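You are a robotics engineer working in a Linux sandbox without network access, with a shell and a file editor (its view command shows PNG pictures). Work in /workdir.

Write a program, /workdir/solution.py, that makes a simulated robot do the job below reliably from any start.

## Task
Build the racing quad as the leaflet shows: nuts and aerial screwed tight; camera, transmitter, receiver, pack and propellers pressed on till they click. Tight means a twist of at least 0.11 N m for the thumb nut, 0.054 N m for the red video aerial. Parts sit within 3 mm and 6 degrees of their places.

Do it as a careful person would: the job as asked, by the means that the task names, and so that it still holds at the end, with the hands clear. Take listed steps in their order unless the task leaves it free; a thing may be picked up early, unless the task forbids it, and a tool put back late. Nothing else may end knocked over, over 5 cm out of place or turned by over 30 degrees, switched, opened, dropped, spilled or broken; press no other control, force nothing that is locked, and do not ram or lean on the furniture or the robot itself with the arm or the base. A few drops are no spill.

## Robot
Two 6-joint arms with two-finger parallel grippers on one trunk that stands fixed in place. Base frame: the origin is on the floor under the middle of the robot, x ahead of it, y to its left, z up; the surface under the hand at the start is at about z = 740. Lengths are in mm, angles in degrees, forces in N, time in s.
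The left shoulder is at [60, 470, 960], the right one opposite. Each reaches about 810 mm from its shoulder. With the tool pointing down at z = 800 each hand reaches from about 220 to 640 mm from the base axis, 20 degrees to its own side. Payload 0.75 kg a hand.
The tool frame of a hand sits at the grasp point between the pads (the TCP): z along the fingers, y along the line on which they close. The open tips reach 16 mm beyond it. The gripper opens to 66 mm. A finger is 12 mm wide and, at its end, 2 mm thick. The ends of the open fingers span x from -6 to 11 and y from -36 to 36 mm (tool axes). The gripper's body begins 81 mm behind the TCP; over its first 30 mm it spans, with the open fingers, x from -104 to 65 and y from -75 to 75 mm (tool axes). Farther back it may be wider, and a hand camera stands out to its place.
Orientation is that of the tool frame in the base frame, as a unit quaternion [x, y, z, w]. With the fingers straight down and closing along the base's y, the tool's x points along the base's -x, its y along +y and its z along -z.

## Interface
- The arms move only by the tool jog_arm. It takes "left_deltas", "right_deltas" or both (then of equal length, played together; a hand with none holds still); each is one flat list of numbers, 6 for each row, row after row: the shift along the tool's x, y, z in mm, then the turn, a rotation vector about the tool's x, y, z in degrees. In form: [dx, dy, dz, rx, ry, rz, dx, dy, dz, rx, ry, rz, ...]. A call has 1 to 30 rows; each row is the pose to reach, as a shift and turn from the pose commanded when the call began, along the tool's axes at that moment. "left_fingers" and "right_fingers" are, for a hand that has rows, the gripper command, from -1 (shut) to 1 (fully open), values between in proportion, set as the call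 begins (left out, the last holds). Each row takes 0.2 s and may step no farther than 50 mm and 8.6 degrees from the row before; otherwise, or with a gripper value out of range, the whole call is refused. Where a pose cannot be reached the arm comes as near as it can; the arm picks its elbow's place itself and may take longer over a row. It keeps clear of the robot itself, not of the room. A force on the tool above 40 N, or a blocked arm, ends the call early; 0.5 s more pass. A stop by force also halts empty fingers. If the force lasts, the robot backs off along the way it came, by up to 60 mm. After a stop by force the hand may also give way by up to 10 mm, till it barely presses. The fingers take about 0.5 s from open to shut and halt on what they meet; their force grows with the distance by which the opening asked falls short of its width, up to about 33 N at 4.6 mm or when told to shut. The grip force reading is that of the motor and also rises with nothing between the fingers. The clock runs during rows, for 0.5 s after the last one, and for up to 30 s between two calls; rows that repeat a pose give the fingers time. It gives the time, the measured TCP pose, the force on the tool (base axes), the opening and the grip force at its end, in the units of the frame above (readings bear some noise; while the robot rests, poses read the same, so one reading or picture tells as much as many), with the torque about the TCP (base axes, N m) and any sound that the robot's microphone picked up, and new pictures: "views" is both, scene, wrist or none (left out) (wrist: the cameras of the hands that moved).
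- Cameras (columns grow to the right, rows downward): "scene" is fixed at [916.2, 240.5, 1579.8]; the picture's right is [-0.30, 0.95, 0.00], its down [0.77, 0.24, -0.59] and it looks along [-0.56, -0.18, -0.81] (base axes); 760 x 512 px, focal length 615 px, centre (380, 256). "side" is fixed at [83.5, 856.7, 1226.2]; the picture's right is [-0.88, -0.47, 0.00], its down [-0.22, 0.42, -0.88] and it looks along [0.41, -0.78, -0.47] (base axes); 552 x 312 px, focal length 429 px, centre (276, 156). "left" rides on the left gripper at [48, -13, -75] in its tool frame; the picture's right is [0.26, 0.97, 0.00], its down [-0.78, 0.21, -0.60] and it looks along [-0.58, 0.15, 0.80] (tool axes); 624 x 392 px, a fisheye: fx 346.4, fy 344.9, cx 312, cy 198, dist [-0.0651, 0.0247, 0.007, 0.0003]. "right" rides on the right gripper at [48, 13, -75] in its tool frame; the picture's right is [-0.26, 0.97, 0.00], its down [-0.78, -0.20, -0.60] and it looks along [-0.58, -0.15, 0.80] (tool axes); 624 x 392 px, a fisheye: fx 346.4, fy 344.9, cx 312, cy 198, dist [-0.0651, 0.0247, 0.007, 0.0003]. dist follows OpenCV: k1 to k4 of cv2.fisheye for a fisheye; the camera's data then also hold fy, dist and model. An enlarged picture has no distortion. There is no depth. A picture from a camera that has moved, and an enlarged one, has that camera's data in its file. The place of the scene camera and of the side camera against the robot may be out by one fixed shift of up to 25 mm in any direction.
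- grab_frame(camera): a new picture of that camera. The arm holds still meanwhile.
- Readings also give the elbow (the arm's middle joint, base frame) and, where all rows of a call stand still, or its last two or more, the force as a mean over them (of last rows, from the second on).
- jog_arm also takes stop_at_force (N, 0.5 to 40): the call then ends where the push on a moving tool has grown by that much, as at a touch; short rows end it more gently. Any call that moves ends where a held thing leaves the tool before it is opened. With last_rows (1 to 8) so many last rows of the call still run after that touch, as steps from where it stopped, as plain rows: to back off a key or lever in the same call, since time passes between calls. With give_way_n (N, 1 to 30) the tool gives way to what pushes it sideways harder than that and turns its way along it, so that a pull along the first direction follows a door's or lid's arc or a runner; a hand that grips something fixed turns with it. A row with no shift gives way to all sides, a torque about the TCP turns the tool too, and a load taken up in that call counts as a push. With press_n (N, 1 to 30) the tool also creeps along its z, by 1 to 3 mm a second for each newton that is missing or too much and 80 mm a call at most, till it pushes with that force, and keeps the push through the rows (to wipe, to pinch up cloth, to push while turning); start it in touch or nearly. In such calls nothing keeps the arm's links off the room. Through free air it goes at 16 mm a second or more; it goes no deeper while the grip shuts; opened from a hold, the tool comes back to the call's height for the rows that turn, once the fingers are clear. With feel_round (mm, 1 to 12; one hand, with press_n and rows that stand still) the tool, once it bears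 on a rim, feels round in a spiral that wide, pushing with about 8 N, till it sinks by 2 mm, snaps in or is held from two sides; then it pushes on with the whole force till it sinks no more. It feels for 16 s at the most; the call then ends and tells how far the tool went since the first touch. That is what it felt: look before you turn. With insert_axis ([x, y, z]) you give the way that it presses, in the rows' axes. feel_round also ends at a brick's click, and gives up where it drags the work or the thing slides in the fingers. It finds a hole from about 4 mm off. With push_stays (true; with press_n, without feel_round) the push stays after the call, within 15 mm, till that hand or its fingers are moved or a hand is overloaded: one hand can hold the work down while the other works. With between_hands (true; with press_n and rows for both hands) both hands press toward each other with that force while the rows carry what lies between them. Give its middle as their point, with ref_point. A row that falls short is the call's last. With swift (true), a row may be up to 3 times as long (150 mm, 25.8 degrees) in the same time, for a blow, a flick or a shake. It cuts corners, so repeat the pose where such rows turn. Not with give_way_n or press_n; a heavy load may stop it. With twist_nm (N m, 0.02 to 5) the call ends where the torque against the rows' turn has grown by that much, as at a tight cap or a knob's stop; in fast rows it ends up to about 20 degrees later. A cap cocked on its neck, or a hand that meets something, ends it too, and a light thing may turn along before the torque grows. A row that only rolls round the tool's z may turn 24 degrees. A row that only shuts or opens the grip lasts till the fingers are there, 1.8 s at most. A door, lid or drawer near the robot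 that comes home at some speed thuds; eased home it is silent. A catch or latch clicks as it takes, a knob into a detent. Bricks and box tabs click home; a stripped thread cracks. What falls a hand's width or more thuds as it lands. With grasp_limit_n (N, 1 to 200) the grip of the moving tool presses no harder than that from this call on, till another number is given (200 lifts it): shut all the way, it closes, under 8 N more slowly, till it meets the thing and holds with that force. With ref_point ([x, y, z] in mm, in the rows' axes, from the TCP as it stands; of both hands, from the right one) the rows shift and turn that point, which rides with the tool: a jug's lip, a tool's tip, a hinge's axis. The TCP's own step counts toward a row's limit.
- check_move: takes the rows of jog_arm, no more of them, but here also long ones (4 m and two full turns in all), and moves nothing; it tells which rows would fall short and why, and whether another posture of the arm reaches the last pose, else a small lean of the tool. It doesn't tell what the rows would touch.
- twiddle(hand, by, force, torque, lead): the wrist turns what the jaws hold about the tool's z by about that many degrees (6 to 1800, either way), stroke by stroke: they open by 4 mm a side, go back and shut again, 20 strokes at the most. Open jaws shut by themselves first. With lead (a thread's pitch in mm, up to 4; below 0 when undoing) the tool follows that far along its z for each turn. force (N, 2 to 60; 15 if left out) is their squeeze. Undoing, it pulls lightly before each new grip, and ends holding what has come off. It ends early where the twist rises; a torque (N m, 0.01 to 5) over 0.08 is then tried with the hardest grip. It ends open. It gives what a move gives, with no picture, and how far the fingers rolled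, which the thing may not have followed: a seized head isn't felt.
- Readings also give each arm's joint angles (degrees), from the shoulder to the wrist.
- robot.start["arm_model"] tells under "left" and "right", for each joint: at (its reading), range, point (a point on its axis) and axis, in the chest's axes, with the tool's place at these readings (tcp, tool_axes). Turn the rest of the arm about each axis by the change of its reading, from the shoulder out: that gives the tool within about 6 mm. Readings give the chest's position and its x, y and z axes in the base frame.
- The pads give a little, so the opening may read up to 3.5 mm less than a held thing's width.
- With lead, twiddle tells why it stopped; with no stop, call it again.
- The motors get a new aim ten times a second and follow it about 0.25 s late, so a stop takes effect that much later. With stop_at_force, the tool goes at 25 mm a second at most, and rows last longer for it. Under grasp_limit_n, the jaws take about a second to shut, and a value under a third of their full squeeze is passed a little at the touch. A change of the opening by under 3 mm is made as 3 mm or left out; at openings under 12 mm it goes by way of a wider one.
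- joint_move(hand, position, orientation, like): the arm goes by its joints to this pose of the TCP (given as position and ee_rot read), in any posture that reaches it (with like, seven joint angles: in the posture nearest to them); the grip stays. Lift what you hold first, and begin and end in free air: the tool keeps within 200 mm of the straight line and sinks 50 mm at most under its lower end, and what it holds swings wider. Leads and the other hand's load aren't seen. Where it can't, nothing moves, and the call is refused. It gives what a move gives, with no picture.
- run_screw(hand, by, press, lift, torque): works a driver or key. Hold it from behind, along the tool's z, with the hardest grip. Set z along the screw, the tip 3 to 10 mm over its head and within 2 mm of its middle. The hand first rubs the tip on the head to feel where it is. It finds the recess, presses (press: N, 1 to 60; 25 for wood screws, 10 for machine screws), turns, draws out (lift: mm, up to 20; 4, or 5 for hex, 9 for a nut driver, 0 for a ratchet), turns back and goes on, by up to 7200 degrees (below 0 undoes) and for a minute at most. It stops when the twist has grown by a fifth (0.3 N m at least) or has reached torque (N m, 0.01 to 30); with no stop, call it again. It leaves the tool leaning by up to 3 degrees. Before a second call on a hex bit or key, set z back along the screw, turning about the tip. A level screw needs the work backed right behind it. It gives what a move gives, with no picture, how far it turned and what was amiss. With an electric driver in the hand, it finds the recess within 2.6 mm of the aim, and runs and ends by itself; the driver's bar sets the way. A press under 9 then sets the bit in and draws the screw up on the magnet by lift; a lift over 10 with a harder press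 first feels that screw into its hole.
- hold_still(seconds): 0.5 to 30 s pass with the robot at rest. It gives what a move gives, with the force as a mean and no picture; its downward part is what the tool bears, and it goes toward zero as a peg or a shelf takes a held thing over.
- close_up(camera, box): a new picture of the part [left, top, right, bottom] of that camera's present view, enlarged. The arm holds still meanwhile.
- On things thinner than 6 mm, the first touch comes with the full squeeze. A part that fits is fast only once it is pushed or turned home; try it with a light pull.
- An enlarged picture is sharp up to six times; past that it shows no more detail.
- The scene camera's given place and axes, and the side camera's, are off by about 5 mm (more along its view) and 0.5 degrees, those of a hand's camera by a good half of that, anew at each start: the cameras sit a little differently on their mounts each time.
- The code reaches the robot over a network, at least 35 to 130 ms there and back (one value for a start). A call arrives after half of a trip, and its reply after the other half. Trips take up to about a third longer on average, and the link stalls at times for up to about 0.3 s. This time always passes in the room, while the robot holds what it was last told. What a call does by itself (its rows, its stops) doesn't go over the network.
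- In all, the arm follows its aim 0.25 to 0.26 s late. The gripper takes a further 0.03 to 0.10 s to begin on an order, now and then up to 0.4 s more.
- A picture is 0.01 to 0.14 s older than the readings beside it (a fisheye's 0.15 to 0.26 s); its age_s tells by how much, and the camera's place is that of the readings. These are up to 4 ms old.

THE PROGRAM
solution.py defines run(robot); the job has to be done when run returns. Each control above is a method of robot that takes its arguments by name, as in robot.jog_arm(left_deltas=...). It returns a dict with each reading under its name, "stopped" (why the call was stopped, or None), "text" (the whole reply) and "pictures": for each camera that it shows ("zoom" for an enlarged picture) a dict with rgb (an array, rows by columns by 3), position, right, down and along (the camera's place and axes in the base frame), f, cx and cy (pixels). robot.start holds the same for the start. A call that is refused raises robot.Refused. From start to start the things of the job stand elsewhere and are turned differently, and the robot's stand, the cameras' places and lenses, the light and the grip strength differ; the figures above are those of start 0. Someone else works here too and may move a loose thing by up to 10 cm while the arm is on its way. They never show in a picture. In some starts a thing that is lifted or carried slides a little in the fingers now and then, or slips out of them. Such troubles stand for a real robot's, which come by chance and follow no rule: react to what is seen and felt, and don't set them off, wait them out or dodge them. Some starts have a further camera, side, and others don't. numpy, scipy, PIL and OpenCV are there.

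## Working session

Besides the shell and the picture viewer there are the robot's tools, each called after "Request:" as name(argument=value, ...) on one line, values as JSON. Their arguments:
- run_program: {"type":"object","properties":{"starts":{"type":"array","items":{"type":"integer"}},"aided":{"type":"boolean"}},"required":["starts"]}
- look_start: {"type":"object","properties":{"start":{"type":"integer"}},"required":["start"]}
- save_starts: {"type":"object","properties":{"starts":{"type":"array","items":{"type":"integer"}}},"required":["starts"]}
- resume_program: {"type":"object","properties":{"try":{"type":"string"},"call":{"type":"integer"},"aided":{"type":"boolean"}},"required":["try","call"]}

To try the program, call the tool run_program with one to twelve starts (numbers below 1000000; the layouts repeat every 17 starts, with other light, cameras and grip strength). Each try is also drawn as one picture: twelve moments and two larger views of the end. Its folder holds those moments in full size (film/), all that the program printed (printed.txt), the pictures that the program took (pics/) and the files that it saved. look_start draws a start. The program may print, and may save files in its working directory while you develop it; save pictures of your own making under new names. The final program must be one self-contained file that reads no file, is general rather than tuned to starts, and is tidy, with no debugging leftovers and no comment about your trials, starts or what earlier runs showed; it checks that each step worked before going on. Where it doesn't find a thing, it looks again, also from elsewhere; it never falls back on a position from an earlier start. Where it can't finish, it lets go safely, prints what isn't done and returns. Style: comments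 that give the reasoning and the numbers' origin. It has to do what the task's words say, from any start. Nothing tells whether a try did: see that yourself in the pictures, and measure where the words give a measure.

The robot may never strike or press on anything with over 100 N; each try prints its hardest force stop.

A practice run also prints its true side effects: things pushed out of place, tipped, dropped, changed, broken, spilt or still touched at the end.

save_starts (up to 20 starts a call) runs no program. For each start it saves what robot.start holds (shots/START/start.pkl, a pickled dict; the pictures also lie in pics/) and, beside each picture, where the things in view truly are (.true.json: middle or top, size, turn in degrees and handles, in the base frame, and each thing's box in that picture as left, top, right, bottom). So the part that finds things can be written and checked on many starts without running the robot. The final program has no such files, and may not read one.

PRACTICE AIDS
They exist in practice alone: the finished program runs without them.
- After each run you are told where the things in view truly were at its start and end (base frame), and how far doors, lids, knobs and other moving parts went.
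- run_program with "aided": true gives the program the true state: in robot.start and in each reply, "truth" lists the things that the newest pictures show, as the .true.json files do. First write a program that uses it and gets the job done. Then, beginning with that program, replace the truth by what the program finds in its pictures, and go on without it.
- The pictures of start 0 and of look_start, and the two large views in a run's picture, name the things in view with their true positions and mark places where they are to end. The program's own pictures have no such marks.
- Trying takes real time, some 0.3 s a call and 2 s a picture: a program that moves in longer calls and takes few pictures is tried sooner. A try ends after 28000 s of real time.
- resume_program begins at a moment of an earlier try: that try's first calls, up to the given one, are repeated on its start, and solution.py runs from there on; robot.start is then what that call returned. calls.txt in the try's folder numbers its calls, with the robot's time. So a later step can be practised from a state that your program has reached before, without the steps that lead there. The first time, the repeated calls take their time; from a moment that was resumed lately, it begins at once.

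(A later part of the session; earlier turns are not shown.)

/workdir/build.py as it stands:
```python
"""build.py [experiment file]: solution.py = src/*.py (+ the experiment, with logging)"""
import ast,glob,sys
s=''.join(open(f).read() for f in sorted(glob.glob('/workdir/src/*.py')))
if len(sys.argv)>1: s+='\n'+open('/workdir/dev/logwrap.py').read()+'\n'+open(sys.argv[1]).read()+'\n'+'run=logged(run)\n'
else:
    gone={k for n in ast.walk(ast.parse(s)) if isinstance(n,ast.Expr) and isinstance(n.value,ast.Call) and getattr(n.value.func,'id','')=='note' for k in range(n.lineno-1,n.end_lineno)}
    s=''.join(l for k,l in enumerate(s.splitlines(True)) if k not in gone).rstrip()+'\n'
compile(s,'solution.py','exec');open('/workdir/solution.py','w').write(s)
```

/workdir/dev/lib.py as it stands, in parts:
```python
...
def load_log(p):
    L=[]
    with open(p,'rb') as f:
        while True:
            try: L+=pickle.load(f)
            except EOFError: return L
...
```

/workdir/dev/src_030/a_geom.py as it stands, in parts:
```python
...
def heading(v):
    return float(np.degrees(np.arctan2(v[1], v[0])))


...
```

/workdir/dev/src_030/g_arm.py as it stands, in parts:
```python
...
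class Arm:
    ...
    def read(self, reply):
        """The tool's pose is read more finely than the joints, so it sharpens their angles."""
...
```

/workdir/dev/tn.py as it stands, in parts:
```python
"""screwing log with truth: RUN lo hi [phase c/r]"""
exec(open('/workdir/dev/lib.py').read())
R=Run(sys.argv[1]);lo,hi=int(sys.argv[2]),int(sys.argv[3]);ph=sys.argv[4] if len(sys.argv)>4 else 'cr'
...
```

Request:
run_program(starts=[53,56,61,63,64,67,60,71,55,74], aided=false)

```text
start 53: the program ran to its end; ended at 3524 s after 1470 calls; force stops 0; side effects: none; picture: runs/030_start53/film.png
truly, at the start (base frame, mm): motor arm middle [604.0, 375.0, 761.0], turned 174.0 degrees; motor arm middle [354.0, 296.0, 768.0], turned -90.0 degrees; motor arm middle [396.0, 296.0, 768.0], turned -90.0 degrees; motor arm middle [438.0, 296.0, 768.0], turned -90.0 degrees; speed controller middle [274.0, 45.0, 751.0], turned 84.0 degrees; flight controller middle [509.0, 243.0, 753.0], turned -177.0 degrees; top plate middle [476.0, 111.0, 755.0], turned 80.0 degrees; nose camera middle [307.0, 361.0, 758.0], turned 140.0 degrees; video transmitter middle [269.0, 239.0, 751.0], turned 137.0 degrees; thumb nut middle [393.0, -155.0, 754.0], turned 70.0 degrees; thumb nut middle [287.0, -100.0, 754.0], turned 77.0 degrees; thumb nut middle [472.0, -404.0, 745.0], turned -149.0 degrees; thumb nut middle [561.0, 31.0, 754.0], turned -101.0 degrees; satellite receiver middle [398.0, 197.0, 755.0], turned -166.0 degrees; yellow race pack middle [504.0, -139.0, 762.0], turned -100.0 degrees; red video aerial middle [510.0, -270.0, 786.0], turned -90.0 degrees
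truly, at the end (base frame, mm): motor arm middle [379.0, 51.0, 768.0], turned 134.0 degrees; motor arm middle [481.0, -51.0, 768.0], turned -45.0 degrees; motor arm middle [481.0, 50.0, 768.0], turned 45.0 degrees; motor arm middle [379.0, -51.0, 768.0], turned -135.0 degrees; speed controller middle [436.0, 0.0, 767.0], turned -90.0 degrees; flight controller middle [430.0, 0.0, 776.0], turned -90.0 degrees; top plate middle [430.0, 0.0, 793.0], turned -90.0 degrees; nose camera middle [358.0, 0.0, 770.0], turned -90.0 degrees; video transmitter middle [502.0, 0.0, 772.0], turned -90.0 degrees; thumb nut middle [376.0, -21.0, 795.0], turned -153.0 degrees; thumb nut middle [484.0, -21.0, 795.0], turned -153.0 degrees; thumb nut middle [376.0, 21.0, 795.0], turned -176.0 degrees; thumb nut middle [484.0, 21.0, 795.0], turned -171.0 degrees; satellite receiver middle [380.0, 0.0, 797.0], turned -179.0 degrees; yellow race pack middle [439.0, 0.0, 804.0], turned -90.0 degrees; red video aerial middle [506.0, 0.0, 813.0], turned -167.0 degrees
clear 63|#0 106|#1 139|#2 203|#3 231|#4 274|#5 317|418:snap #6 421|462:snap #7 465|#8 506|#9 612|#10 713|#11 931|#12 1087|1113:snap #13 1116|1165:snap #14 1168|1224:pop 1357:snap #15 1359|[1377] STOPPED stopped in row 7 (right hand): the held thing left the tool; the commanded pose is now the
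#16 FAILED UNDONE 1469|Not done: purple propeller, green propeller, green propeller, purple propeller
cpu 175 MB 477

start 56: the program ran to its end; ended at 2335 s after 1030 calls; force stops 0; side effects: none; picture: runs/030_start56/film.png
truly, at the start (base frame, mm): motor arm middle [316.0, 328.0, 756.0], turned 94.0 degrees; motor arm middle [531.0, 217.0, 765.0], turned -77.0 degrees; motor arm middle [446.0, 346.0, 768.0], turned -90.0 degrees; motor arm middle [488.0, 346.0, 768.0], turned -90.0 degrees; speed controller middle [318.0, 232.0, 752.0], turned 93.0 degrees; flight controller middle [458.0, 197.0, 753.0], turned 69.0 degrees; top plate middle [353.0, 225.0, 763.0], turned -88.0 degrees; nose camera middle [319.0, 167.0, 754.0], turned -179.0 degrees; video transmitter middle [608.0, 136.0, 760.0], turned 38.0 degrees; thumb nut middle [594.0, 23.0, 754.0], turned -133.0 degrees; thumb nut middle [398.0, -156.0, 754.0], turned -173.0 degrees; thumb nut middle [382.0, 178.0, 754.0], turned 57.0 degrees; thumb nut middle [559.0, -305.0, 754.0], turned -106.0 degrees; satellite receiver middle [594.0, -42.0, 755.0], turned 8.0 degrees; yellow race pack middle [483.0, -103.0, 762.0], turned -59.0 degrees; red video aerial middle [560.0, -220.0, 786.0], turned -90.0 degrees
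truly, at the end (base frame, mm): motor arm middle [316.0, 328.0, 756.0], turned 94.0 degrees; motor arm middle [409.0, 127.0, 765.0], turned 0.0 degrees; motor arm middle [446.0, 346.0, 768.0], turned -90.0 degrees; motor arm middle [433.0, -5.0, 769.0], turned -142.0 degrees; speed controller middle [318.0, 232.0, 752.0], turned 91.0 degrees; flight controller middle [458.0, 197.0, 753.0], turned 69.0 degrees; top plate middle [354.0, 224.0, 763.0], turned -87.0 degrees; nose camera middle [319.0, 167.0, 754.0], turned -180.0 degrees; video transmitter middle [385.0, 306.0, 760.0], turned -90.0 degrees; thumb nut middle [391.0, -125.0, 754.0], turned -129.0 degrees; thumb nut middle [398.0, -156.0, 754.0], turned -172.0 degrees; thumb nut middle [382.0, 178.0, 754.0], turned 57.0 degrees; thumb nut middle [559.0, -305.0, 754.0], turned -106.0 degrees; satellite receiver middle [569.0, -112.0, 755.0], turned 2.0 degrees; yellow race pack middle [478.0, -137.0, 762.0], turned -90.0 degrees; red video aerial middle [560.0, -220.0, 786.0], turned -90.0 degrees
clear 150|#0 361|[756] STOPPED stopped in row 8 (left hand): the held thing left the tool; the commanded pose is now the 
[862] STOPPED stopped in row 6 (left hand): the held thing left the tool; the commanded pose is now the 
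#1 FAILED UNDONE 1029|Not done: motor arm, motor arm, motor arm, speed controller, flight controller, transmitter, camera, top plate, thumb nut, thumb nut, thumb nut, thumb nut, receiver, pack, aerial, purple propeller, green propeller, green propeller, purple propeller
cpu 386 MB 436

start 61: the program ran to its end; ended at 1540 s after 669 calls; force stops 0; side effects: none; picture: runs/030_start61/film.png
truly, at the start (base frame, mm): motor arm middle [362.0, 396.0, 768.0], turned -90.0 degrees; motor arm middle [404.0, 396.0, 768.0], turned -90.0 degrees; motor arm middle [446.0, 396.0, 768.0], turned -90.0 degrees; motor arm middle [488.0, 396.0, 768.0], turned -90.0 degrees; speed controller middle [378.0, 280.0, 753.0], turned -90.0 degrees; flight controller middle [329.0, 9.0, 751.0], turned -29.0 degrees; top plate middle [446.0, 231.0, 759.0], turned 14.0 degrees; nose camera middle [618.0, 271.0, 758.0], turned -28.0 degrees; video transmitter middle [430.0, -85.0, 760.0], turned -10.0 degrees; thumb nut middle [565.0, 22.0, 754.0], turned 87.0 degrees; thumb nut middle [342.0, 96.0, 754.0], turned -65.0 degrees; thumb nut middle [366.0, 165.0, 754.0], turned -127.0 degrees; thumb nut middle [490.0, -123.0, 754.0], turned 29.0 degrees; satellite receiver middle [531.0, 247.0, 755.0], turned -102.0 degrees; yellow race pack middle [596.0, -30.0, 762.0], turned -72.0 degrees; red video aerial middle [560.0, -170.0, 786.0], turned -90.0 degrees
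truly, at the end (base frame, mm): motor arm middle [531.0, 151.0, 768.0], turned 45.0 degrees; motor arm middle [430.0, 50.0, 768.0], turned -135.0 degrees; motor arm middle [430.0, 150.0, 768.0], turned 134.0 degrees; motor arm middle [532.0, 49.0, 768.0], turned -45.0 degrees; speed controller middle [486.0, 100.0, 767.0], turned -90.0 degrees; flight controller middle [480.0, 100.0, 776.0], turned -90.0 degrees; top plate middle [378.0, 285.0, 755.0], turned -90.0 degrees; nose camera middle [618.0, 271.0, 758.0], turned -28.0 degrees; video transmitter middle [555.0, 102.0, 776.0], turned -84.0 degrees; thumb nut middle [391.0, -74.0, 754.0], turned 89.0 degrees; thumb nut middle [342.0, 96.0, 754.0], turned -65.0 degrees; thumb nut middle [415.0, 248.0, 754.0], turned -128.0 degrees; thumb nut middle [490.0, -123.0, 754.0], turned 28.0 degrees; satellite receiver middle [531.0, 247.0, 755.0], turned -102.0 degrees; yellow race pack middle [596.0, -31.0, 762.0], turned -72.0 degrees; red video aerial middle [560.0, -170.0, 786.0], turned -90.0 degrees
clear 100|#0 135|#1 165|#2 211|#3 251|#4 284|#5 310|#6 FAILED UNDONE 668|Not done: transmitter, camera, top plate, thumb nut, thumb nut, thumb nut, thumb nut, receiver, pack, aerial, purple propeller, green propeller, green propeller, purple propeller
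cpu 222 MB 479

start 63: the program ran to its end; ended at 4441 s after 1895 calls; force stops 0; side effects: none; picture: runs/030_start63/film.png
truly, at the start (base frame, mm): motor arm middle [318.0, 193.0, 756.0], turned -91.0 degrees; motor arm middle [494.0, 131.0, 765.0], turned 30.0 degrees; motor arm middle [446.0, 246.0, 768.0], turned -90.0 degrees; motor arm middle [488.0, 246.0, 768.0], turned -90.0 degrees; speed controller middle [367.0, 29.0, 753.0], turned 113.0 degrees; flight controller middle [601.0, 109.0, 753.0], turned 167.0 degrees; top plate middle [570.0, 254.0, 763.0], turned 0.0 degrees; nose camera middle [568.0, 48.0, 758.0], turned 77.0 degrees; video transmitter middle [306.0, -87.0, 752.0], turned -97.0 degrees; thumb nut middle [403.0, -248.0, 754.0], turned 43.0 degrees; thumb nut middle [368.0, -92.0, 754.0], turned 8.0 degrees; thumb nut middle [613.0, -187.0, 754.0], turned -142.0 degrees; thumb nut middle [604.0, -133.0, 754.0], turned -54.0 degrees; satellite receiver middle [539.0, -131.0, 755.0], turned -166.0 degrees; yellow race pack middle [471.0, -181.0, 762.0], turned -137.0 degrees; red video aerial middle [560.0, -320.0, 786.0], turned -90.0 degrees
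truly, at the end (base frame, mm): motor arm middle [526.0, -104.0, 768.0], turned -46.0 degrees; motor arm middle [426.0, -103.0, 768.0], turned -134.0 degrees; motor arm middle [528.0, -3.0, 768.0], turned 43.0 degrees; motor arm middle [427.0, 0.0, 768.0], turned 133.0 degrees; speed controller middle [482.0, -52.0, 767.0], turned -90.0 degrees; flight controller middle [476.0, -52.0, 776.0], turned -90.0 degrees; top plate middle [475.0, -52.0, 793.0], turned -91.0 degrees; nose camera middle [405.0, -52.0, 770.0], turned -90.0 degrees; video transmitter middle [548.0, -53.0, 772.0], turned -91.0 degrees; thumb nut middle [422.0, -73.0, 795.0], turned -59.0 degrees; thumb nut middle [422.0, -31.0, 795.0], turned 27.0 degrees; thumb nut middle [530.0, -74.0, 795.0], turned 91.0 degrees; thumb nut middle [530.0, -32.0, 795.0], turned 80.0 degrees; satellite receiver middle [426.0, -52.0, 797.0], turned 90.0 degrees; yellow race pack middle [485.0, -53.0, 803.0], turned -90.0 degrees; red video aerial middle [552.0, -53.0, 813.0], turned 69.0 degrees
clear 115|#0 172|#1 206|#2 240|#3 283|#4 336|#5 391|436:snap #6 439|499:snap #7 502|#8 550|#9 678|#10 786|#11 1035|#12 1317|1349:snap #13 1352|1429:snap #14 1432|1506:pop 1658:snap #15 1659|1725:snap #16 1728|1760:snap 1761:pop 1778:snap #17 1780|1837:snap #18 1839|1892:snap #19 1894|The quad is built.
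cpu 207 MB 487

start 64: the program ran to its end; ended at 3887 s after 1696 calls; force stops 0; side effects: none; picture: runs/030_start64/film.png
truly, at the start (base frame, mm): motor arm middle [356.0, 271.0, 768.0], turned 86.0 degrees; motor arm middle [404.0, 246.0, 768.0], turned -90.0 degrees; motor arm middle [446.0, 246.0, 768.0], turned -90.0 degrees; motor arm middle [488.0, 246.0, 768.0], turned -90.0 degrees; speed controller middle [316.0, -21.0, 750.0], turned 121.0 degrees; flight controller middle [453.0, 148.0, 753.0], turned 77.0 degrees; top plate middle [570.0, 255.0, 763.0], turned 0.0 degrees; nose camera middle [578.0, 91.0, 758.0], turned -111.0 degrees; video transmitter middle [510.0, 355.0, 749.0], turned 174.0 degrees; thumb nut middle [524.0, 23.0, 754.0], turned -32.0 degrees; thumb nut middle [485.0, -161.0, 754.0], turned -33.0 degrees; thumb nut middle [346.0, 48.0, 754.0], turned -114.0 degrees; thumb nut middle [354.0, -130.0, 754.0], turned -72.0 degrees; satellite receiver middle [434.0, 86.0, 755.0], turned -100.0 degrees; yellow race pack middle [547.0, -169.0, 762.0], turned -139.0 degrees; red video aerial middle [560.0, -320.0, 786.0], turned -90.0 degrees
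truly, at the end (base frame, mm): motor arm middle [532.0, 0.0, 768.0], turned 43.0 degrees; motor arm middle [529.0, -101.0, 768.0], turned -46.0 degrees; motor arm middle [429.0, 2.0, 768.0], turned 134.0 degrees; motor arm middle [428.0, -101.0, 768.0], turned -135.0 degrees; speed controller middle [485.0, -50.0, 767.0], turned -91.0 degrees; flight controller middle [479.0, -50.0, 776.0], turned -91.0 degrees; top plate middle [479.0, -50.0, 793.0], turned -92.0 degrees; nose camera middle [408.0, -48.0, 770.0], turned -91.0 degrees; video transmitter middle [551.0, -52.0, 772.0], turned -93.0 degrees; thumb nut middle [425.0, -70.0, 795.0], turned 100.0 degrees; thumb nut middle [533.0, -72.0, 795.0], turned -84.0 degrees; thumb nut middle [426.0, -28.0, 795.0], turned 180.0 degrees; satellite receiver middle [429.0, -48.0, 797.0], turned -92.0 degrees; yellow race pack middle [488.0, -50.0, 803.0], turned -91.0 degrees; red video aerial middle [555.0, -52.0, 813.0], turned 168.0 degrees; green propeller middle [399.0, 33.0, 785.0], turned 85.0 degrees
clear 130|#0 172|#1 201|#2 244|#3 276|#4 305|#5 361|635:snap #6 638|680:snap #7 683|#8 730|#9 833|#10 931|#11 1091|#12 1308|1348:snap #13 1351|1383:snap #14 1386|1419:pop 1420:snap 1424:pop 1425:snap 1433:pop 1434:snap 1440:pop 1539:snap #15 1541|1591:snap #16 1594|1622:snap #17 1625|1661:snap #18 1664|1692:snap #19 1695|The quad is built.
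cpu 235 MB 523

start 67: the program ran to its end; ended at 3575 s after 1637 calls; force stops 5, the hardest at 43 N; side effects: none; picture: runs/030_start67/film.png
truly, at the start (base frame, mm): motor arm middle [362.0, 346.0, 768.0], turned -90.0 degrees; motor arm middle [404.0, 346.0, 768.0], turned -90.0 degrees; motor arm middle [446.0, 346.0, 768.0], turned -90.0 degrees; motor arm middle [488.0, 346.0, 768.0], turned -90.0 degrees; speed controller middle [340.0, 210.0, 753.0], turned -145.0 degrees; flight controller middle [480.0, 177.0, 753.0], turned -2.0 degrees; top plate middle [570.0, 354.0, 763.0], turned 0.0 degrees; nose camera middle [356.0, 78.0, 758.0], turned -1.0 degrees; video transmitter middle [610.0, 186.0, 760.0], turned 123.0 degrees; thumb nut middle [519.0, 125.0, 754.0], turned 50.0 degrees; thumb nut middle [430.0, -110.0, 754.0], turned 23.0 degrees; thumb nut middle [510.0, -23.0, 754.0], turned 127.0 degrees; thumb nut middle [370.0, 142.0, 754.0], turned -63.0 degrees; satellite receiver middle [539.0, 173.0, 755.0], turned 12.0 degrees; yellow race pack middle [614.0, 61.0, 762.0], turned 156.0 degrees; red video aerial middle [560.0, -220.0, 786.0], turned -90.0 degrees
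truly, at the end (base frame, mm): motor arm middle [342.0, -63.0, 766.0], turned -129.0 degrees; motor arm middle [327.0, 37.0, 766.0], turned 145.0 degrees; motor arm middle [444.0, -48.0, 768.0], turned -35.0 degrees; motor arm middle [427.0, 53.0, 768.0], turned 56.0 degrees; speed controller middle [380.0, -7.0, 771.0], turned 99.0 degrees; flight controller middle [386.0, -6.0, 779.0], turned 99.0 degrees; top plate middle [386.0, -5.0, 793.0], turned 99.0 degrees; nose camera middle [457.0, 5.0, 770.0], turned 98.0 degrees; video transmitter middle [315.0, -17.0, 772.0], turned 99.0 degrees; thumb nut middle [406.0, 220.0, 754.0], turned -99.0 degrees; thumb nut middle [434.0, -114.0, 754.0], turned 23.0 degrees; thumb nut middle [489.0, -105.0, 754.0], turned 133.0 degrees; thumb nut middle [436.0, 23.0, 796.0], turned -119.0 degrees; satellite receiver middle [541.0, 171.0, 755.0], turned 1.0 degrees; yellow race pack middle [618.0, 57.0, 762.0], turned 156.0 degrees; red video aerial middle [564.0, -224.0, 786.0], turned -90.0 degrees
clear 96|#0 165|#1 193|#2 219|#3 252|#4 297|#5 334|395:snap #6 398|481:snap #7 484|#8 508|#9 607|[1193] STOPPED stopped in row 11 (left hand): the force on the tool passed its limit at 43 N (the reading
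[1475] STOPPED stopped in row 10 (left hand): the arm was blocked (hand on something outside); the comman
[1506] STOPPED stopped in row 9 (left hand): the force on the tool passed its limit at 40 N (the readings
[1543] STOPPED stopped in row 10 (left hand): the force on the tool passed its limit at 42 N (the reading
[1589] STOPPED stopped in row 9 (left hand): the force on the tool passed its limit at 40 N (the readings
[1630] STOPPED stopped in row 11 (left hand): the force on the tool passed its limit at 41 N (the reading
#10 FAILED UNDONE 1636|Not done: thumb nut, thumb nut, thumb nut, receiver, pack, aerial, purple propeller, green propeller, green propeller, purple propeller
cpu 249 MB 478

start 60: the program ran to its end; ended at 4518 s after 1911 calls; force stops 0; side effects: none; picture: runs/030_start60/film.png
truly, at the start (base frame, mm): motor arm middle [362.0, 178.0, 754.0], turned 107.0 degrees; motor arm middle [454.0, 246.0, 768.0], turned -90.0 degrees; motor arm middle [496.0, 246.0, 768.0], turned -90.0 degrees; motor arm middle [538.0, 246.0, 768.0], turned -90.0 degrees; speed controller middle [492.0, 61.0, 753.0], turned -176.0 degrees; flight controller middle [551.0, 141.0, 753.0], turned -91.0 degrees; top plate middle [620.0, 254.0, 763.0], turned 0.0 degrees; nose camera middle [367.0, -108.0, 755.0], turned 147.0 degrees; video transmitter middle [565.0, 334.0, 760.0], turned 67.0 degrees; thumb nut middle [521.0, -199.0, 754.0], turned -142.0 degrees; thumb nut middle [616.0, -351.0, 754.0], turned -91.0 degrees; thumb nut middle [448.0, -162.0, 754.0], turned -54.0 degrees; thumb nut middle [368.0, -406.0, 745.0], turned 88.0 degrees; satellite receiver middle [643.0, 98.0, 755.0], turned -117.0 degrees; yellow race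 pack middle [367.0, -27.0, 758.0], turned 0.0 degrees; red video aerial middle [610.0, -320.0, 786.0], turned -90.0 degrees
truly, at the end (base frame, mm): motor arm middle [581.0, -1.0, 768.0], turned 45.0 degrees; motor arm middle [579.0, -102.0, 768.0], turned -45.0 degrees; motor arm middle [480.0, 2.0, 768.0], turned 135.0 degrees; motor arm middle [477.0, -100.0, 768.0], turned -135.0 degrees; speed controller middle [535.0, -50.0, 767.0], turned -92.0 degrees; flight controller middle [529.0, -50.0, 776.0], turned -92.0 degrees; top plate middle [529.0, -50.0, 793.0], turned -92.0 degrees; nose camera middle [458.0, -47.0, 770.0], turned -92.0 degrees; video transmitter middle [601.0, -53.0, 772.0], turned -93.0 degrees; thumb nut middle [476.0, -27.0, 795.0], turned -7.0 degrees; thumb nut middle [583.0, -73.0, 795.0], turned -167.0 degrees; thumb nut middle [475.0, -69.0, 795.0], turned 51.0 degrees; thumb nut middle [584.0, -31.0, 795.0], turned -75.0 degrees; satellite receiver middle [479.0, -48.0, 797.0], turned -2.0 degrees; yellow race pack middle [538.0, -50.0, 803.0], turned -92.0 degrees; red video aerial middle [605.0, -53.0, 813.0], turned -173.0 degrees
clear 88|#0 143|#1 169|#2 218|#3 280|#4 340|#5 391|465:snap #6 468|544:snap #7 547|#8 606|#9 710|#10 865|#11 1114|#12 1383|1435:snap #13 1438|1505:snap #14 1508|1540:pop 1541:snap 1547:pop 1548:snap 1554:pop 1555:snap 1559:pop 1692:snap #15 1694|1743:snap 1745:pop 1758:snap #16 1760|1789:snap 1790:pop 1809:snap #17 1811|1857:snap #18 1859|1907:snap #19 1910|The quad is built.
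cpu 192 MB 482

start 71: the program ran to its end; ended at 3930 s after 1685 calls; force stops 0; side effects: none; picture: runs/030_start71/film.png
truly, at the start (base frame, mm): motor arm middle [290.0, 305.0, 750.0], turned -90.0 degrees; motor arm middle [404.0, 246.0, 768.0], turned -90.0 degrees; motor arm middle [446.0, 246.0, 768.0], turned -90.0 degrees; motor arm middle [488.0, 246.0, 768.0], turned -90.0 degrees; speed controller middle [505.0, 64.0, 753.0], turned -53.0 degrees; flight controller middle [612.0, 50.0, 753.0], turned 115.0 degrees; top plate middle [570.0, 254.0, 763.0], turned 0.0 degrees; nose camera middle [329.0, -108.0, 758.0], turned -171.0 degrees; video transmitter middle [434.0, 140.0, 760.0], turned -96.0 degrees; thumb nut middle [493.0, -231.0, 754.0], turned -16.0 degrees; thumb nut middle [371.0, -120.0, 754.0], turned -134.0 degrees; thumb nut middle [331.0, -3.0, 754.0], turned 49.0 degrees; thumb nut middle [497.0, -188.0, 754.0], turned 100.0 degrees; satellite receiver middle [508.0, 160.0, 755.0], turned -166.0 degrees; yellow race pack middle [613.0, -132.0, 762.0], turned 175.0 degrees; red video aerial middle [560.0, -320.0, 786.0], turned -90.0 degrees
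truly, at the end (base frame, mm): motor arm middle [531.0, 0.0, 768.0], turned 46.0 degrees; motor arm middle [530.0, -101.0, 768.0], turned -45.0 degrees; motor arm middle [430.0, 2.0, 768.0], turned 135.0 degrees; motor arm middle [428.0, -100.0, 768.0], turned -136.0 degrees; speed controller middle [486.0, -51.0, 767.0], turned -92.0 degrees; flight controller middle [480.0, -50.0, 776.0], turned -92.0 degrees; top plate middle [480.0, -50.0, 793.0], turned -91.0 degrees; nose camera middle [408.0, -48.0, 770.0], turned -92.0 degrees; video transmitter middle [552.0, -53.0, 772.0], turned -93.0 degrees; thumb nut middle [425.0, -69.0, 795.0], turned -64.0 degrees; thumb nut middle [535.0, -31.0, 795.0], turned -14.0 degrees; thumb nut middle [427.0, -27.0, 795.0], turned -175.0 degrees; thumb nut middle [533.0, -73.0, 795.0], turned 147.0 degrees; satellite receiver middle [430.0, -49.0, 797.0], turned 178.0 degrees; yellow race pack middle [489.0, -50.0, 803.0], turned -91.0 degrees; red video aerial middle [556.0, -53.0, 813.0], turned 168.0 degrees
clear 103|#0 153|#1 182|#2 227|#3 272|#4 338|#5 396|450:snap #6 453|505:snap #7 508|#8 604|#9 703|#10 808|#11 971|#12 1235|1264:snap #13 1267|1320:snap #14 1323|1364:pop 1365:snap 1369:pop 1370:snap 1378:pop 1379:snap 1383:pop 1481:snap #15 1483|1541:snap #16 1544|1581:snap 1582:pop 1603:snap #17 1605|1654:snap #18 1656|1681:snap #19 1684|The quad is built.
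cpu 192 MB 482

start 55: the program ran to its end; ended at 1122 s after 463 calls; force stops 0; side effects: none; picture: runs/030_start55/film.png
truly, at the start (base frame, mm): motor arm middle [312.0, 296.0, 768.0], turned -90.0 degrees; motor arm middle [354.0, 296.0, 768.0], turned -90.0 degrees; motor arm middle [396.0, 296.0, 768.0], turned -90.0 degrees; motor arm middle [438.0, 296.0, 768.0], turned -90.0 degrees; speed controller middle [513.0, 164.0, 753.0], turned 78.0 degrees; flight controller middle [550.0, 376.0, 753.0], turned 16.0 degrees; top plate middle [312.0, 147.0, 755.0], turned 36.0 degrees; nose camera middle [267.0, -116.0, 753.0], turned -180.0 degrees; video transmitter middle [419.0, 384.0, 760.0], turned 50.0 degrees; thumb nut middle [310.0, -96.0, 754.0], turned -81.0 degrees; thumb nut middle [550.0, -295.0, 754.0], turned 92.0 degrees; thumb nut middle [268.0, 6.0, 745.0], turned 2.0 degrees; thumb nut middle [524.0, -176.0, 754.0], turned 52.0 degrees; satellite receiver middle [514.0, -81.0, 755.0], turned 28.0 degrees; yellow race pack middle [444.0, -178.0, 762.0], turned 149.0 degrees; red video aerial middle [510.0, -270.0, 786.0], turned -90.0 degrees
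truly, at the end (base frame, mm): motor arm middle [480.0, 52.0, 768.0], turned 46.0 degrees; motor arm middle [481.0, -50.0, 768.0], turned -44.0 degrees; motor arm middle [379.0, -51.0, 768.0], turned -135.0 degrees; motor arm middle [379.0, 51.0, 768.0], turned 135.0 degrees; speed controller middle [436.0, 0.0, 767.0], turned -90.0 degrees; flight controller middle [461.0, 52.0, 762.0], turned -54.0 degrees; top plate middle [328.0, 173.0, 755.0], turned -90.0 degrees; nose camera middle [267.0, -116.0, 753.0], turned -180.0 degrees; video transmitter middle [419.0, 384.0, 760.0], turned 50.0 degrees; thumb nut middle [310.0, -96.0, 754.0], turned -81.0 degrees; thumb nut middle [550.0, -295.0, 754.0], turned 91.0 degrees; thumb nut middle [268.0, 6.0, 745.0], turned 2.0 degrees; thumb nut middle [524.0, -176.0, 754.0], turned 52.0 degrees; satellite receiver middle [398.0, -151.0, 755.0], turned 0.0 degrees; yellow race pack middle [444.0, -178.0, 762.0], turned 149.0 degrees; red video aerial middle [510.0, -270.0, 786.0], turned -90.0 degrees
clear 132|#0 184|#1 211|#2 289|#3 315|#4 348|[364] STOPPED stopped in row 23 (left hand): the held thing left the tool; the commanded pose is now the
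#5 FAILED UNDONE 462|Not done: flight controller, transmitter, camera, top plate, thumb nut, thumb nut, thumb nut, thumb nut, receiver, pack, aerial, purple propeller, green propeller, green propeller, purple propeller
cpu 168 MB 391

start 74: the program ran to its end; ended at 3190 s after 1380 calls; force stops 0; side effects: none; picture: runs/030_start74/film.png
truly, at the start (base frame, mm): motor arm middle [312.0, 196.0, 768.0], turned -90.0 degrees; motor arm middle [354.0, 196.0, 768.0], turned -90.0 degrees; motor arm middle [396.0, 196.0, 768.0], turned -90.0 degrees; motor arm middle [438.0, 196.0, 768.0], turned -90.0 degrees; speed controller middle [290.0, -106.0, 753.0], turned -150.0 degrees; flight controller middle [339.0, 16.0, 753.0], turned -107.0 degrees; top plate middle [520.0, 204.0, 763.0], turned 0.0 degrees; nose camera middle [269.0, 31.0, 753.0], turned 180.0 degrees; video transmitter middle [489.0, 35.0, 760.0], turned -66.0 degrees; thumb nut middle [546.0, -184.0, 754.0], turned 53.0 degrees; thumb nut middle [460.0, -215.0, 754.0], turned 166.0 degrees; thumb nut middle [267.0, -337.0, 745.0], turned 18.0 degrees; thumb nut middle [484.0, -484.0, 754.0], turned 23.0 degrees; satellite receiver middle [557.0, 81.0, 755.0], turned 177.0 degrees; yellow race pack middle [409.0, -268.0, 762.0], turned 90.0 degrees; red video aerial middle [510.0, -370.0, 786.0], turned -90.0 degrees
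truly, at the end (base frame, mm): motor arm middle [481.0, -50.0, 768.0], turned 45.0 degrees; motor arm middle [380.0, -49.0, 768.0], turned 135.0 degrees; motor arm middle [377.0, -150.0, 768.0], turned -136.0 degrees; motor arm middle [480.0, -151.0, 768.0], turned -45.0 degrees; speed controller middle [435.0, -100.0, 767.0], turned -91.0 degrees; flight controller middle [429.0, -100.0, 776.0], turned -91.0 degrees; top plate middle [429.0, -101.0, 793.0], turned -91.0 degrees; nose camera middle [358.0, -99.0, 770.0], turned -91.0 degrees; video transmitter middle [502.0, -102.0, 772.0], turned -92.0 degrees; thumb nut middle [483.0, -122.0, 795.0], turned -111.0 degrees; thumb nut middle [376.0, -78.0, 795.0], turned 162.0 degrees; thumb nut middle [484.0, -80.0, 795.0], turned -168.0 degrees; thumb nut middle [375.0, -120.0, 795.0], turned -93.0 degrees; satellite receiver middle [379.0, -100.0, 797.0], turned 179.0 degrees; yellow race pack middle [438.0, -101.0, 803.0], turned -91.0 degrees; red video aerial middle [506.0, -102.0, 813.0], turned -11.0 degrees
clear 134|#0 181|#1 214|#2 266|#3 314|#4 356|#5 407|447:snap #6 450|520:snap #7 523|#8 570|#9 668|#10 781|#11 876|#12 977|1026:snap #13 1029|1095:snap #14 1098|1156:pop 1157:snap 1161:pop 1162:snap 1170:pop 1172:snap 1176:pop 1246:snap #15 1248|1280:snap #16 1283|1314:snap #17 1317|1349:snap #18 1352|1376:snap #19 1379|The quad is built.
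cpu 216 MB 481
```

```bash
cd /workdir && python3 build.py && cat /tmp/dry12.txt | tail -c 300; cat dev/tn.py dev/show.py | head -60; cat > /tmp/n.py <<'E'
exec(open('/workdir/dev/lib.py').read())
s,a,b=sys.argv[1],int(sys.argv[2]),int(sys.argv[3]);skip=sys.argv[4].split(',') if len(sys.argv)>4 else []
def f(k,v):
    if isinstance(v,np.ndarray):
        if v.shape==(4,4): return f'{k}={v[:3,3].round(1).tolist()}up{v[2,:3].round(2).tolist()}h{heading(v[:3,0]):.0f}'
        if v.ndim==2: v=v[np.abs(v).max(1).argmax()]
        if v.shape==(6,): v=np.r_[np.degrees(v[:3]),v[3:]]
        return f'{k}={v.round(1).tolist()}'
    return f'{k}={v:.2f}' if isinstance(v,(float,np.floating)) else f'{k}={v}'
for l in load_log(f'/workdir/runs/{s}/log.pkl' if '_' in s else f'/workdir/runs/030_start{s}/log.pkl'):
    if l['k']=='note' and a<=l['call']<=b and l['what'] not in skip+['state']:
        print(l['call'],l['what'],' '.join(f(k,v) for k,v in l.items() if k not in('k','call','tag','what','in_hand','n')).replace(', ',',')[:170])
E
grep -n "note(" src/l_look.py src/h_find.py | cut -c1-170; python3 /tmp/n.py 61 310 668 press,weigh,snap,fix | head -120
```

```text
12 undone [] calls 1150 t 2429 legs 28 aside ['speed', 'camer', 'recei'] cpu 64 hard [('trans', 15)] []
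"""screwing log with truth: RUN lo hi [phase c/r]"""
exec(open('/workdir/dev/lib.py').read())
R=Run(sys.argv[1]);lo,hi=int(sys.argv[2]),int(sys.argv[3]);ph=sys.argv[4] if len(sys.argv)>4 else 'cr'
C={c['n']:c['r'] for c in R.calls};S={s['n']:s for s in R.sends}
for n in R.notes:
    if not lo<=n['call']<=hi: continue
    if n['what']=='stroke': print(n['call'],'stroke',n['side'],round(n['lean']),n['degrees'])
    if n['what'] in('check','sight','engage'): print(n['call'],n['what'],round(n.get('q',0),2),n.get('misses',n.get('off')).round(1).ravel())
    if n['what']=='turn' and ('c' if n['step']==15 else 'r') in ph:
        t=C[n['call']].get('truth',[]);p=S[n['call']]['tool'][:3,3];top=next(x for x in t if x['name'].startswith('top'))
        nut=min((x for x in t if x['name'].startswith('thumb')),key=lambda x:norm(x['centre']-p))
        print(n['call'],f"L{n['left']:.0f} tw{n['twist']:.2f} w{n['width']:.1f} F",*n['force'].round().astype(int),'off',*n['off'].round(1),'S'*bool(n['slipped']),'nut',int(nut['centre'][2]),round(nut['yaw']),nut['tilt'],'top',*map(int,top['centre']),round(top['yaw']),top['tilt'])
exec(open('/workdir/dev/lib.py').read())
def notes(R,lo=0,hi=1e9,what=None):
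    for n in R.notes:
        if lo<=n['call']<=hi and n['what']!='state' and (what is None or n['what'] in what):
            d={k:(np.round(v,2).tolist() if isinstance(v,(np.ndarray,float,np.floating)) else v) for k,v in n.items() if k not in('k','tag','what','T','call','in_hand','n')}
            if 'in_hand' in n: d['ih']=np.round(np.r_[np.degrees(log_rot(n['in_hand'][:3,:3])),n['in_hand'][:3,3]],1).tolist()
            if 'misses' in d and len(d['misses'])>2: m=n['misses'];d['misses']=np.round(np.r_[m[0],np.abs(m).max(0)],2).tolist()
            print(n['call'],n['what'],' '.join(f'{k}={v}' for k,v in d.items()).replace(', ',' '))
KINDS={k.name:k for k in KIT+[BASE]}
def overlay(R,n,size=400,crop=False,plain=False):
    p=R.pic(n);l=next(l for l in R.pics if l['n']==n);items=[]
    for m in R.notes:
        if m.get('n')==n and 'T' in m: items.append((KINDS[m['kind']].shape,m['T']))
    im=draw(p,[] if plain else items,size=size,crop=crop);cv2.putText(im,str(n),(4,16),0,.55,(0,255,255),2);return im
def sheet(R,ns,cols=3,size=400,**k): mont([overlay(R,n,size,**k) for n in ns],'pics/m.png',cols,1)
if __name__=='__main__':
    R=Run(sys.argv[1]);a=sys.argv[2:]
    if a and a[0]=='p': sheet(R,[int(x) for x in a[1:]],min(3,len(a)-1),420 if len(a)>3 else 624)
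    elif a and a[0]=='r': sheet(R,[int(x) for x in a[1:]],min(3,len(a)-1),420 if len(a)>3 else 624,plain=True)
    else: notes(R,*[int(x) for x in a[:2]],what=a[2].split(',') if len(a)>2 else None)
src/l_look.py:289:                note(what='fallen', q=found and found.quality, T=found and found.T)
310 check q=0.79 misses=[0.2,-0.2,-0.3] turn=0.69 tilt=0.69
319 leg kind=transmitter seat=True side=right cost=15.09 direct=False
321 hover q=0.74 off=[0.2,-0.0,0.0,-0.0,-0.1,-0.0]
323 grip width=22.90 expected=24.00 high=-1.08
339 leg kind=transmitter seat=True side=left cost=7.71 direct=True
341 hover q=0.52 off=[-0.1,-0.1,-0.1,0.3,-0.8,-0.2]
343 grip width=4.20 expected=5.80 high=0.34
352 aim misses=[-2.8,1.9,-8.2] tries=0
357 aim misses=[-0.3,0.5,-1.3] tries=1
359 engage misses=[-0.2,0.3,2.4] force=[-0.7,1.0,1.5]
373 check q=0.46 misses=[4.2,0.5,6.8] turn=16.28 tilt=13.58
377 sight q=0.71 off=[0.0,-0.1,-0.0,0.0,0.0,-0.1]
383 leg kind=transmitter seat=True side=left cost=10.75 direct=True
385 hover q=0.49 off=[0.0,0.0,0.1,0.2,-0.1,-0.2]
389 grip width=4.20 expected=5.80 high=0.43
399 aim misses=[8.5,-4.1,-3.8] tries=0
411 sight q=0.64 off=[0.2,-0.0,-0.0,0.2,-0.2,-0.1]
438 fallen q=None T=None
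494 leg kind=top plate seat=False side=left cost=0.15 direct=True
497 hover q=0.76 off=[-0.0,0.0,0.0,0.2,0.0,0.3]
499 grip width=39.80 expected=41.20 high=-0.53
510 sight q=0.62 off=[-0.3,-0.1,0.1,0.1,-0.0,0.2]
526 fallen q=None T=None
581 leg kind=top plate seat=False side=left cost=0.15 direct=True
584 hover q=0.75 off=[-0.2,-0.0,0.0,-0.0,0.0,0.1]
590 grip width=39.80 expected=41.20 high=-0.01
601 sight q=0.62 off=[0.0,0.0,-0.0,-0.0,0.0,-0.0]
617 fallen q=None T=None
```

```bash
cd /workdir && cat src/l_look.py
```

```text
# ============================================================================
# Getting about and looking: the survey, close looks, and the search for what
# is not where it was.
# ============================================================================
DOWN = np.diag([-1.0, 1, -1])           # the fingers down, the camera on the side away from the robot
# For each picture of an arm's survey: its aim from the mat's middle (y to the arm's own side),
# its distance, and how far it looks aside from the shoulder's line and off the vertical.
SURVEY = [(-150, 380, 290, -10, 22), (-30, 320, 300, 50, 32), (100, 380, 300, 10, 25), (100, 190, 310, 20, 28),
          (-30, 230, 290, -50, 30), (-150, 190, 290, 25, 22), (-150, 0, 300, -15, 25), (-30, 90, 300, 35, 32),
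          (90, 10, 320, 0, 30)]


def mat_in_scene(data):
    """Roughly the middle of the mat: where a rectangle of its size is bluer than the wood around."""
    picture = Picture(data, pose(np.array([data[k] for k in ("right", "down", "along")]).T, data["position"]))
    places = np.dstack(np.meshgrid(np.arange(160, 820, 4.0), np.arange(-680, 680, 4.0), [MAT], indexing="ij"))
    pixels = picture.project(places)[0]
    red, green, blue = np.moveaxis(lookup(picture.rgb.astype(np.float32), pixels), -1, 0)
    seen = (picture.inside(pixels) & (green > 70)).astype(np.float32)
    tint = np.clip((blue - red) / (green + 20), -0.4, 0.1) * seen
    inner, outer = (np.array([cv2.boxFilter(layer, -1, tuple(int(n) for n in (MAT_HALF[::-1] + rim) / 2), normalize=False)
                              for layer in (tint, seen)]) for rim in (0, 36))
    contrast = inner[0] / (inner[1] + 50) - (outer - inner)[0] / ((outer - inner)[1] + 50)
    contrast[(np.abs(places[..., :2] - (480, 0)) > (110, 200)).any(-1)] = -np.inf
    return places.reshape(-1, 3)[contrast.argmax(), :2]


def widened(covariance, lever):
    """The covariance of a pose anew for a point so far away."""
    return carry(lever) @ covariance @ carry(lever).T


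class Lookout:
    """Both arms and the bench: it moves the hands about and keeps track of the parts."""

    def __init__(self, robot):
        self.arms = [Arm(robot, "left"), Arm(robot, "right")]
        self.bench = Bench(mat_in_scene(robot.start["pictures"]["scene"]))
        self.parked = set()

    # ---------------------------------------------------------------- travel
    def park(self, arm):
        """Up and back beside its own shoulder, where the other arm never comes."""
        if arm not in self.parked:
            self._go(arm, arm.joints(pose(DOWN, (300, 430 * arm.sign, 1040))), 0)
            self.parked.add(arm)

    def travel(self, arm, goal, opening=None):
        if leeway(goal) < -1:
            return False
        for other in self.arms:
            if other is not arm:
                self.park(other)
        self.parked.discard(arm)
        return self._go(arm, goal, 3, opening)

    def _go(self, arm, goal, rest, opening=None):
        """Go on after a stop, unless it was for a part that slipped out."""
        for _ in range(3):
            if self._cross(arm, goal, rest, opening):
                return True
            if not arm.reply["stopped"] or arm.held and not arm.holding:
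                break
        return False

    def _cross(self, arm, goal, rest, opening):
        """By the joints, and as low as is safe: straight up at both ends, then the shoulder raised if need be."""
        relief = self.bench.relief(arm.held)
        load = apply(arm.in_hand, arm.held.shape.edge_points[:150]) if arm.held else None
        width = max(arm.width, opening or 0)

        def lift(q):
            ways = [arm.joints(shift(0, 0, height) @ arm.tool_at(q)) for height in (15, 30, 45, 60)]
            ways = np.array([q] + [way for way in ways if leeway(way) > 0])
            clear = relief.passes(arm.calibration.tool(ways), width, load)
            return list(ways[:clear.argmax() + 1 if clear.any() else None])

        up, down = lift(arm.q), lift(goal)[::-1]
        # Fingers that opened right here might knock against something tall.
        sweep = np.linspace(arm.width, width, 4)
        if width > arm.width + 3 and relief.finger_room(np.array([arm.tool] * 4), sweep, (7,))[0].min() < 3:
            arm.follow(up[1:], 20, 0)
            up = up[-1:]
        for raised in (0, 2, 4, 6, 9, 12, 16, 20):
            across = np.linspace(up[-1], down[0], 30) - raised * np.eye(6)[1]
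            if relief.passes(arm.calibration.tool(across), width, load).all():
                break
        options = {} if opening is None else {arm.side + "_fingers": 2 * opening / OPEN - 1}
        return arm.follow(up[1:] + [across[0], across[-1]] + down, 26 if arm.held else 38, rest, **options)

    def viewpoint(self, arm, target, distance, wish=None, earlier=()):
        """Joint angles for a picture of the target: along the wish, or else unlike the earlier pictures."""
        ray = unit((-0.42, 0.13 * arm.sign, 0.9))       # it passes well clear of the open fingers
        turn, dip, roll = (a.ravel() for a in np.meshgrid(
            np.arange(0, 360, 15), (20, 26, 32, 39, 47, 55), np.arange(-135, 181, 45)))
        R = spin(2, turn) @ spin(1, -dip) @ spin(2, roll) @ DOWN @ align(ray, Z)
        tools = pose(R, target - R @ (arm.mount[:3, 3] + distance * ray))
        q = arm.calibration.joints(tools, 0)
        cost = np.abs(q - arm.q).max(1) / 90 + (np.maximum(15 - leeway(q), 0) / 10) ** 2
        if wish is None:
            # Straight down, the lamps glare in the parts' tops.
            cost += ((dip - 30) / 16) ** 2
            for picture in earlier:
                apart = np.degrees(np.arccos(np.clip(R @ ray @ unit(target - picture.camera[:3, 3]), -1, 1)))
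                cost += (np.maximum(45 - apart, 0) / 14) ** 2
        else:
            cost += 150 * (1 - R @ ray @ wish) + np.abs(roll) / 90
        order = np.argsort(np.where(leeway(q) > 5, cost, np.inf))[:min(200, (leeway(q) > 5).sum())]
        order = order[self.bench.relief().passes(tools[order], OPEN)] if len(order) else order
        return arm.joints(tools[order[0]]) if len(order) else None

    # ------------------------------------------------------------ calibration
    def measure_fingers(self, arm):
        """The camera sits a little off its given place; the fingers in its picture tell by how much.

        By touch, the fingers are 2.8 mm farther along the line of sight than their outline suggests.
        """
        arm.fingers(22)
        arm.send([arm.aim] * 3)
        picture = arm.zoom(apply(arm.tool, (0, 0, 5)), 55)
        picture.camera, picture.blockers = EYE, []
        pair = Shape([s for side in (-1, 1) for s in finger(side, arm.width).solids[:2]], 1)
        only = pair.edge_points[:, 2] > -20
        found = fit(pair, inv(arm.mount), [picture], belief(0.4, 2.5), 5, most=1000, only=only)
        if found.edges > 0.4:
            arm.calibration.mount = inv(found.T @ shift(-2, 0.5 * arm.sign, 1.9))
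        return found.edges > 0.4

    def survey(self, arm):
        """Pictures of this arm's half of the bench."""
        pictures = []
        for x, y, distance, aside, dip in SURVEY:
            target = np.r_[self.bench.middle + (x, y * arm.sign), MAT]
            wish = rot(Z, heading(target - arm.shoulder) + aside * arm.sign) @ rot(Y, -dip) @ -Z
            q = self.viewpoint(arm, target, distance, wish)
            if q is not None and self.travel(arm, q, OPEN):
                pictures.append(arm.zoom())
        return pictures

    def calibrate(self, arm, pictures):
        """Learn the arm's errors from the grid in its first pictures, and give these their true cameras."""
        calibration = arm.calibration
        for round_ in range(3):
            fixes = []
            for picture in pictures:
                picture.camera = calibration.tool(picture.q) @ arm.mount
                grid = Grid(picture)
                prior = np.linalg.inv(calibration.doubt(picture.q)) / (4 if round_ == 1 else 1)
                found = grid.usable and (grid.track(picture.camera, prior) if round_ else grid.search(picture.camera))
                if found:
                    fixes.append((picture.q, found[0], np.linalg.inv(found[1] + belief(30, 100))))
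                    picture.camera = found[0]
            if len(fixes) < 4:
                return False
            calibration.fixes = fixes
            calibration.learn(3) if round_ else calibration.begin()
        return True

    def begin(self):
        """Calibrate both arms, tie them together by the base plate, and find the parts."""
        pictures, bench = [], self.bench
        for arm in self.arms:
            mine = []
            for attempt in range(3):
                for x in (-20, 70):
                    q = self.viewpoint(arm, np.r_[bench.middle + (x, 150 * arm.sign), MAT], 260)
                    if attempt or q is None or self.travel(arm, q) and self.measure_fingers(arm):
                        break
                mine += self.survey(arm)
                wide = 70 + 60 * attempt
                found = self.calibrate(arm, mine) and find_all(
                    [BASE], mine, bench.middle - (wide + 60, wide), bench.middle + (wide + 60, wide), bench.on_mat, [])
                if found:
                    break
            else:
                return False
            base = found[0][1].T
            if bench.base.T is None:
                self.bench = bench = Bench(base[:2, 3], base)
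            # The grid leaves each arm's world in doubt by whole squares.
            step = np.r_[PITCH * np.round((bench.base.T - base)[:2, 3] / PITCH), 0]
            arm.calibration.shoulder = arm.calibration.shoulder + step
            for picture in mine:
                picture.camera = shift(step) @ picture.camera
            pictures += mine
        self.recognise(pictures, *bench.box)
        if len(bench.loose()) < len(KIT):
            pictures = self.sweep() + pictures[::2]
            self.recognise(pictures, *bench.box)
        bench.note_clutter(pictures)
        return True

    # ---------------------------------------------------------------- looking
    def snap(self, arm, target=None, radius=70.0, host=None, free=True):
        """A picture whose camera is placed by the grid, and then by the edges of a thing whose pose is known.

        'Free' pictures, taken with the hand touching nothing, also better the calibration.
        """
        picture = arm.zoom(target, radius)
        doubt = arm.calibration.doubt(arm.q) * (2 if free else 9)
        grid = Grid(picture, self.bench.on_mat)
        found = grid.usable and grid.track(picture.camera, np.linalg.inv(doubt))
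        if found:
            picture.camera, information = found
            doubt = np.linalg.inv(information + np.linalg.inv(doubt))
            if free:
                arm.calibration.fixes.append((arm.q, picture.camera, np.linalg.inv(information + belief(30, 100))))
                arm.calibration.learn(1)
        if host:
            held = [(arm.held.shape, picture.camera @ inv(arm.mount) @ arm.in_hand)] if arm.held else []
            others = nearby(host.shape, host.T, self.bench.others(host, arm.held)) + held
            doubt = widened(doubt, host.centre - picture.camera[:3, 3]) + np.linalg.inv(belief(0.3, 0.4))
            picture.host = fit(host.shape, host.T, [picture], np.linalg.inv(doubt), 2.5, others, 900)
            if picture.host.edges > 0.35:
                picture.camera = host.T @ inv(picture.host.T) @ picture.camera
        arm.truly(picture.camera)
        return picture

    def nearest(self, point):
        """The arm for a look at a point: the nearer one, or the one that is out if it is nearly as near."""
        def effort(arm):
            return max(norm(point - arm.shoulder), 660) - 30 * (arm not in self.parked)

        return min((arm for arm in self.arms if not arm.held), key=effort)

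    def look(self, target, radius, count, distance, earlier=(), arm=None, host=None):
        """So many pictures of a place, from different sides."""
        arm, pictures = arm or self.nearest(target), []
        for _ in range(count):
            for farther in (0, 40, 90):
                q = self.viewpoint(arm, target, distance + farther, earlier=[*earlier, *pictures])
                if q is not None:
                    break
            if q is not None and self.travel(arm, q, OPEN):
                pictures.append(self.snap(arm, target, radius, host))
        return pictures

    def recognise(self, pictures, low, high):
        """Check the loose parts that these pictures show within a box, and find those that are missing."""
        bench = self.bench
        for thing in bench.loose():
            points = apply(thing.T, thing.shape.face_points[:30])
            if (low < thing.centre[:2]).all() and (thing.centre[:2] < high).all() \
                    and sum(picture.shows(points).mean() for picture in pictures) > 1.5 \
                    and not best_fit(thing.kind, [thing.T], pictures, bench.others(thing)):
                bench.lose(thing)
        missing = [thing for thing in bench.things if thing.T is None]
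        for kind, found in find_all([thing.kind for thing in missing], pictures, low, high, bench.on_mat, bench.others()):
            thing = min((thing for thing in missing if thing.kind is kind and thing.T is None),
                        key=lambda thing: norm((thing.last - found.T)[:3, 3]))
            thing.T = bench.rested(kind, found.T, 3.5)
            bench.explain(thing)

    def inspect(self, thing, arm=None):
        """Measure a loose part from near by.  False if it is not there."""
        kind, pictures = thing.kind, []
        radius = max(thing.shape.radius + 20, 55)
        for count in (3 if kind.aliases[3:] else 2, 2):
            pictures += self.look(thing.centre, radius, count, max(165, 2.4 * radius), pictures, arm)
            others = self.bench.others(thing)
            found = pictures and best_fit(kind, [thing.T], pictures, others, True)
            if not found:
                found = pictures and find_all([kind], pictures, thing.centre[:2] - 70, thing.centre[:2] + 70,
                                              self.bench.on_mat, others)
                found = found and found[0][1]
            if found and found.quality > 0.5:
                break
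        if not found:
            self.bench.lose(thing)
            return False
        found = fit(thing.shape, found.T, pictures, belief(3, 1.5), 1.5, nearby(thing.shape, found.T, others), 900)
        thing.T = self.bench.rested(kind, found.T, 1.2)
        return True

    def search(self, thing):
        """Look for a part round its last place, on top of other things too, and then all over the bench."""
        bench, kind = self.bench, thing.kind
        low, high = bench.box
        last = apply(thing.last, thing.shape.centre)
        if last[2] > 0:
            pictures = []
            for dx, dy in ((0, 0), (-55, -55), (-55, 55), (55, 55), (55, -55)):
                target = np.r_[np.clip(last[:2] + (dx, dy), low + 50, high - 60), MAT]
                pictures += self.look(target, 200, 1, 250, pictures[-2:])
            self.recognise(pictures, np.maximum(last[:2] - 150, low), np.minimum(last[:2] + 150, high))
            if thing.T is None:
                pictures += self.look(np.r_[last[:2], MAT + 25], 110, 3, 190)
                found = find_fallen(kind, thing.last, pictures, bench.on_mat, bench.others())
                note(what='fallen', q=found and found.quality, T=found and found.T)
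                thing.T = found and found.T
        if thing.T is None:
            self.recognise(self.sweep(), low, high)
        return thing.T is not None

    def sweep(self):
        """Pictures of the whole bench, nearer than those of the survey."""
        pictures = []
        for arm in sorted(self.arms, key=lambda arm: arm in self.parked):
            for x, y in itertools.product((-150, -20, 100), (390, 280, 170, 50)):
                target = np.r_[self.bench.middle + (x, (440 - y if x == -20 else y) * arm.sign), MAT]
                pictures += self.look(target, 200, 1, 250, pictures[-2:], arm)
        return pictures
```

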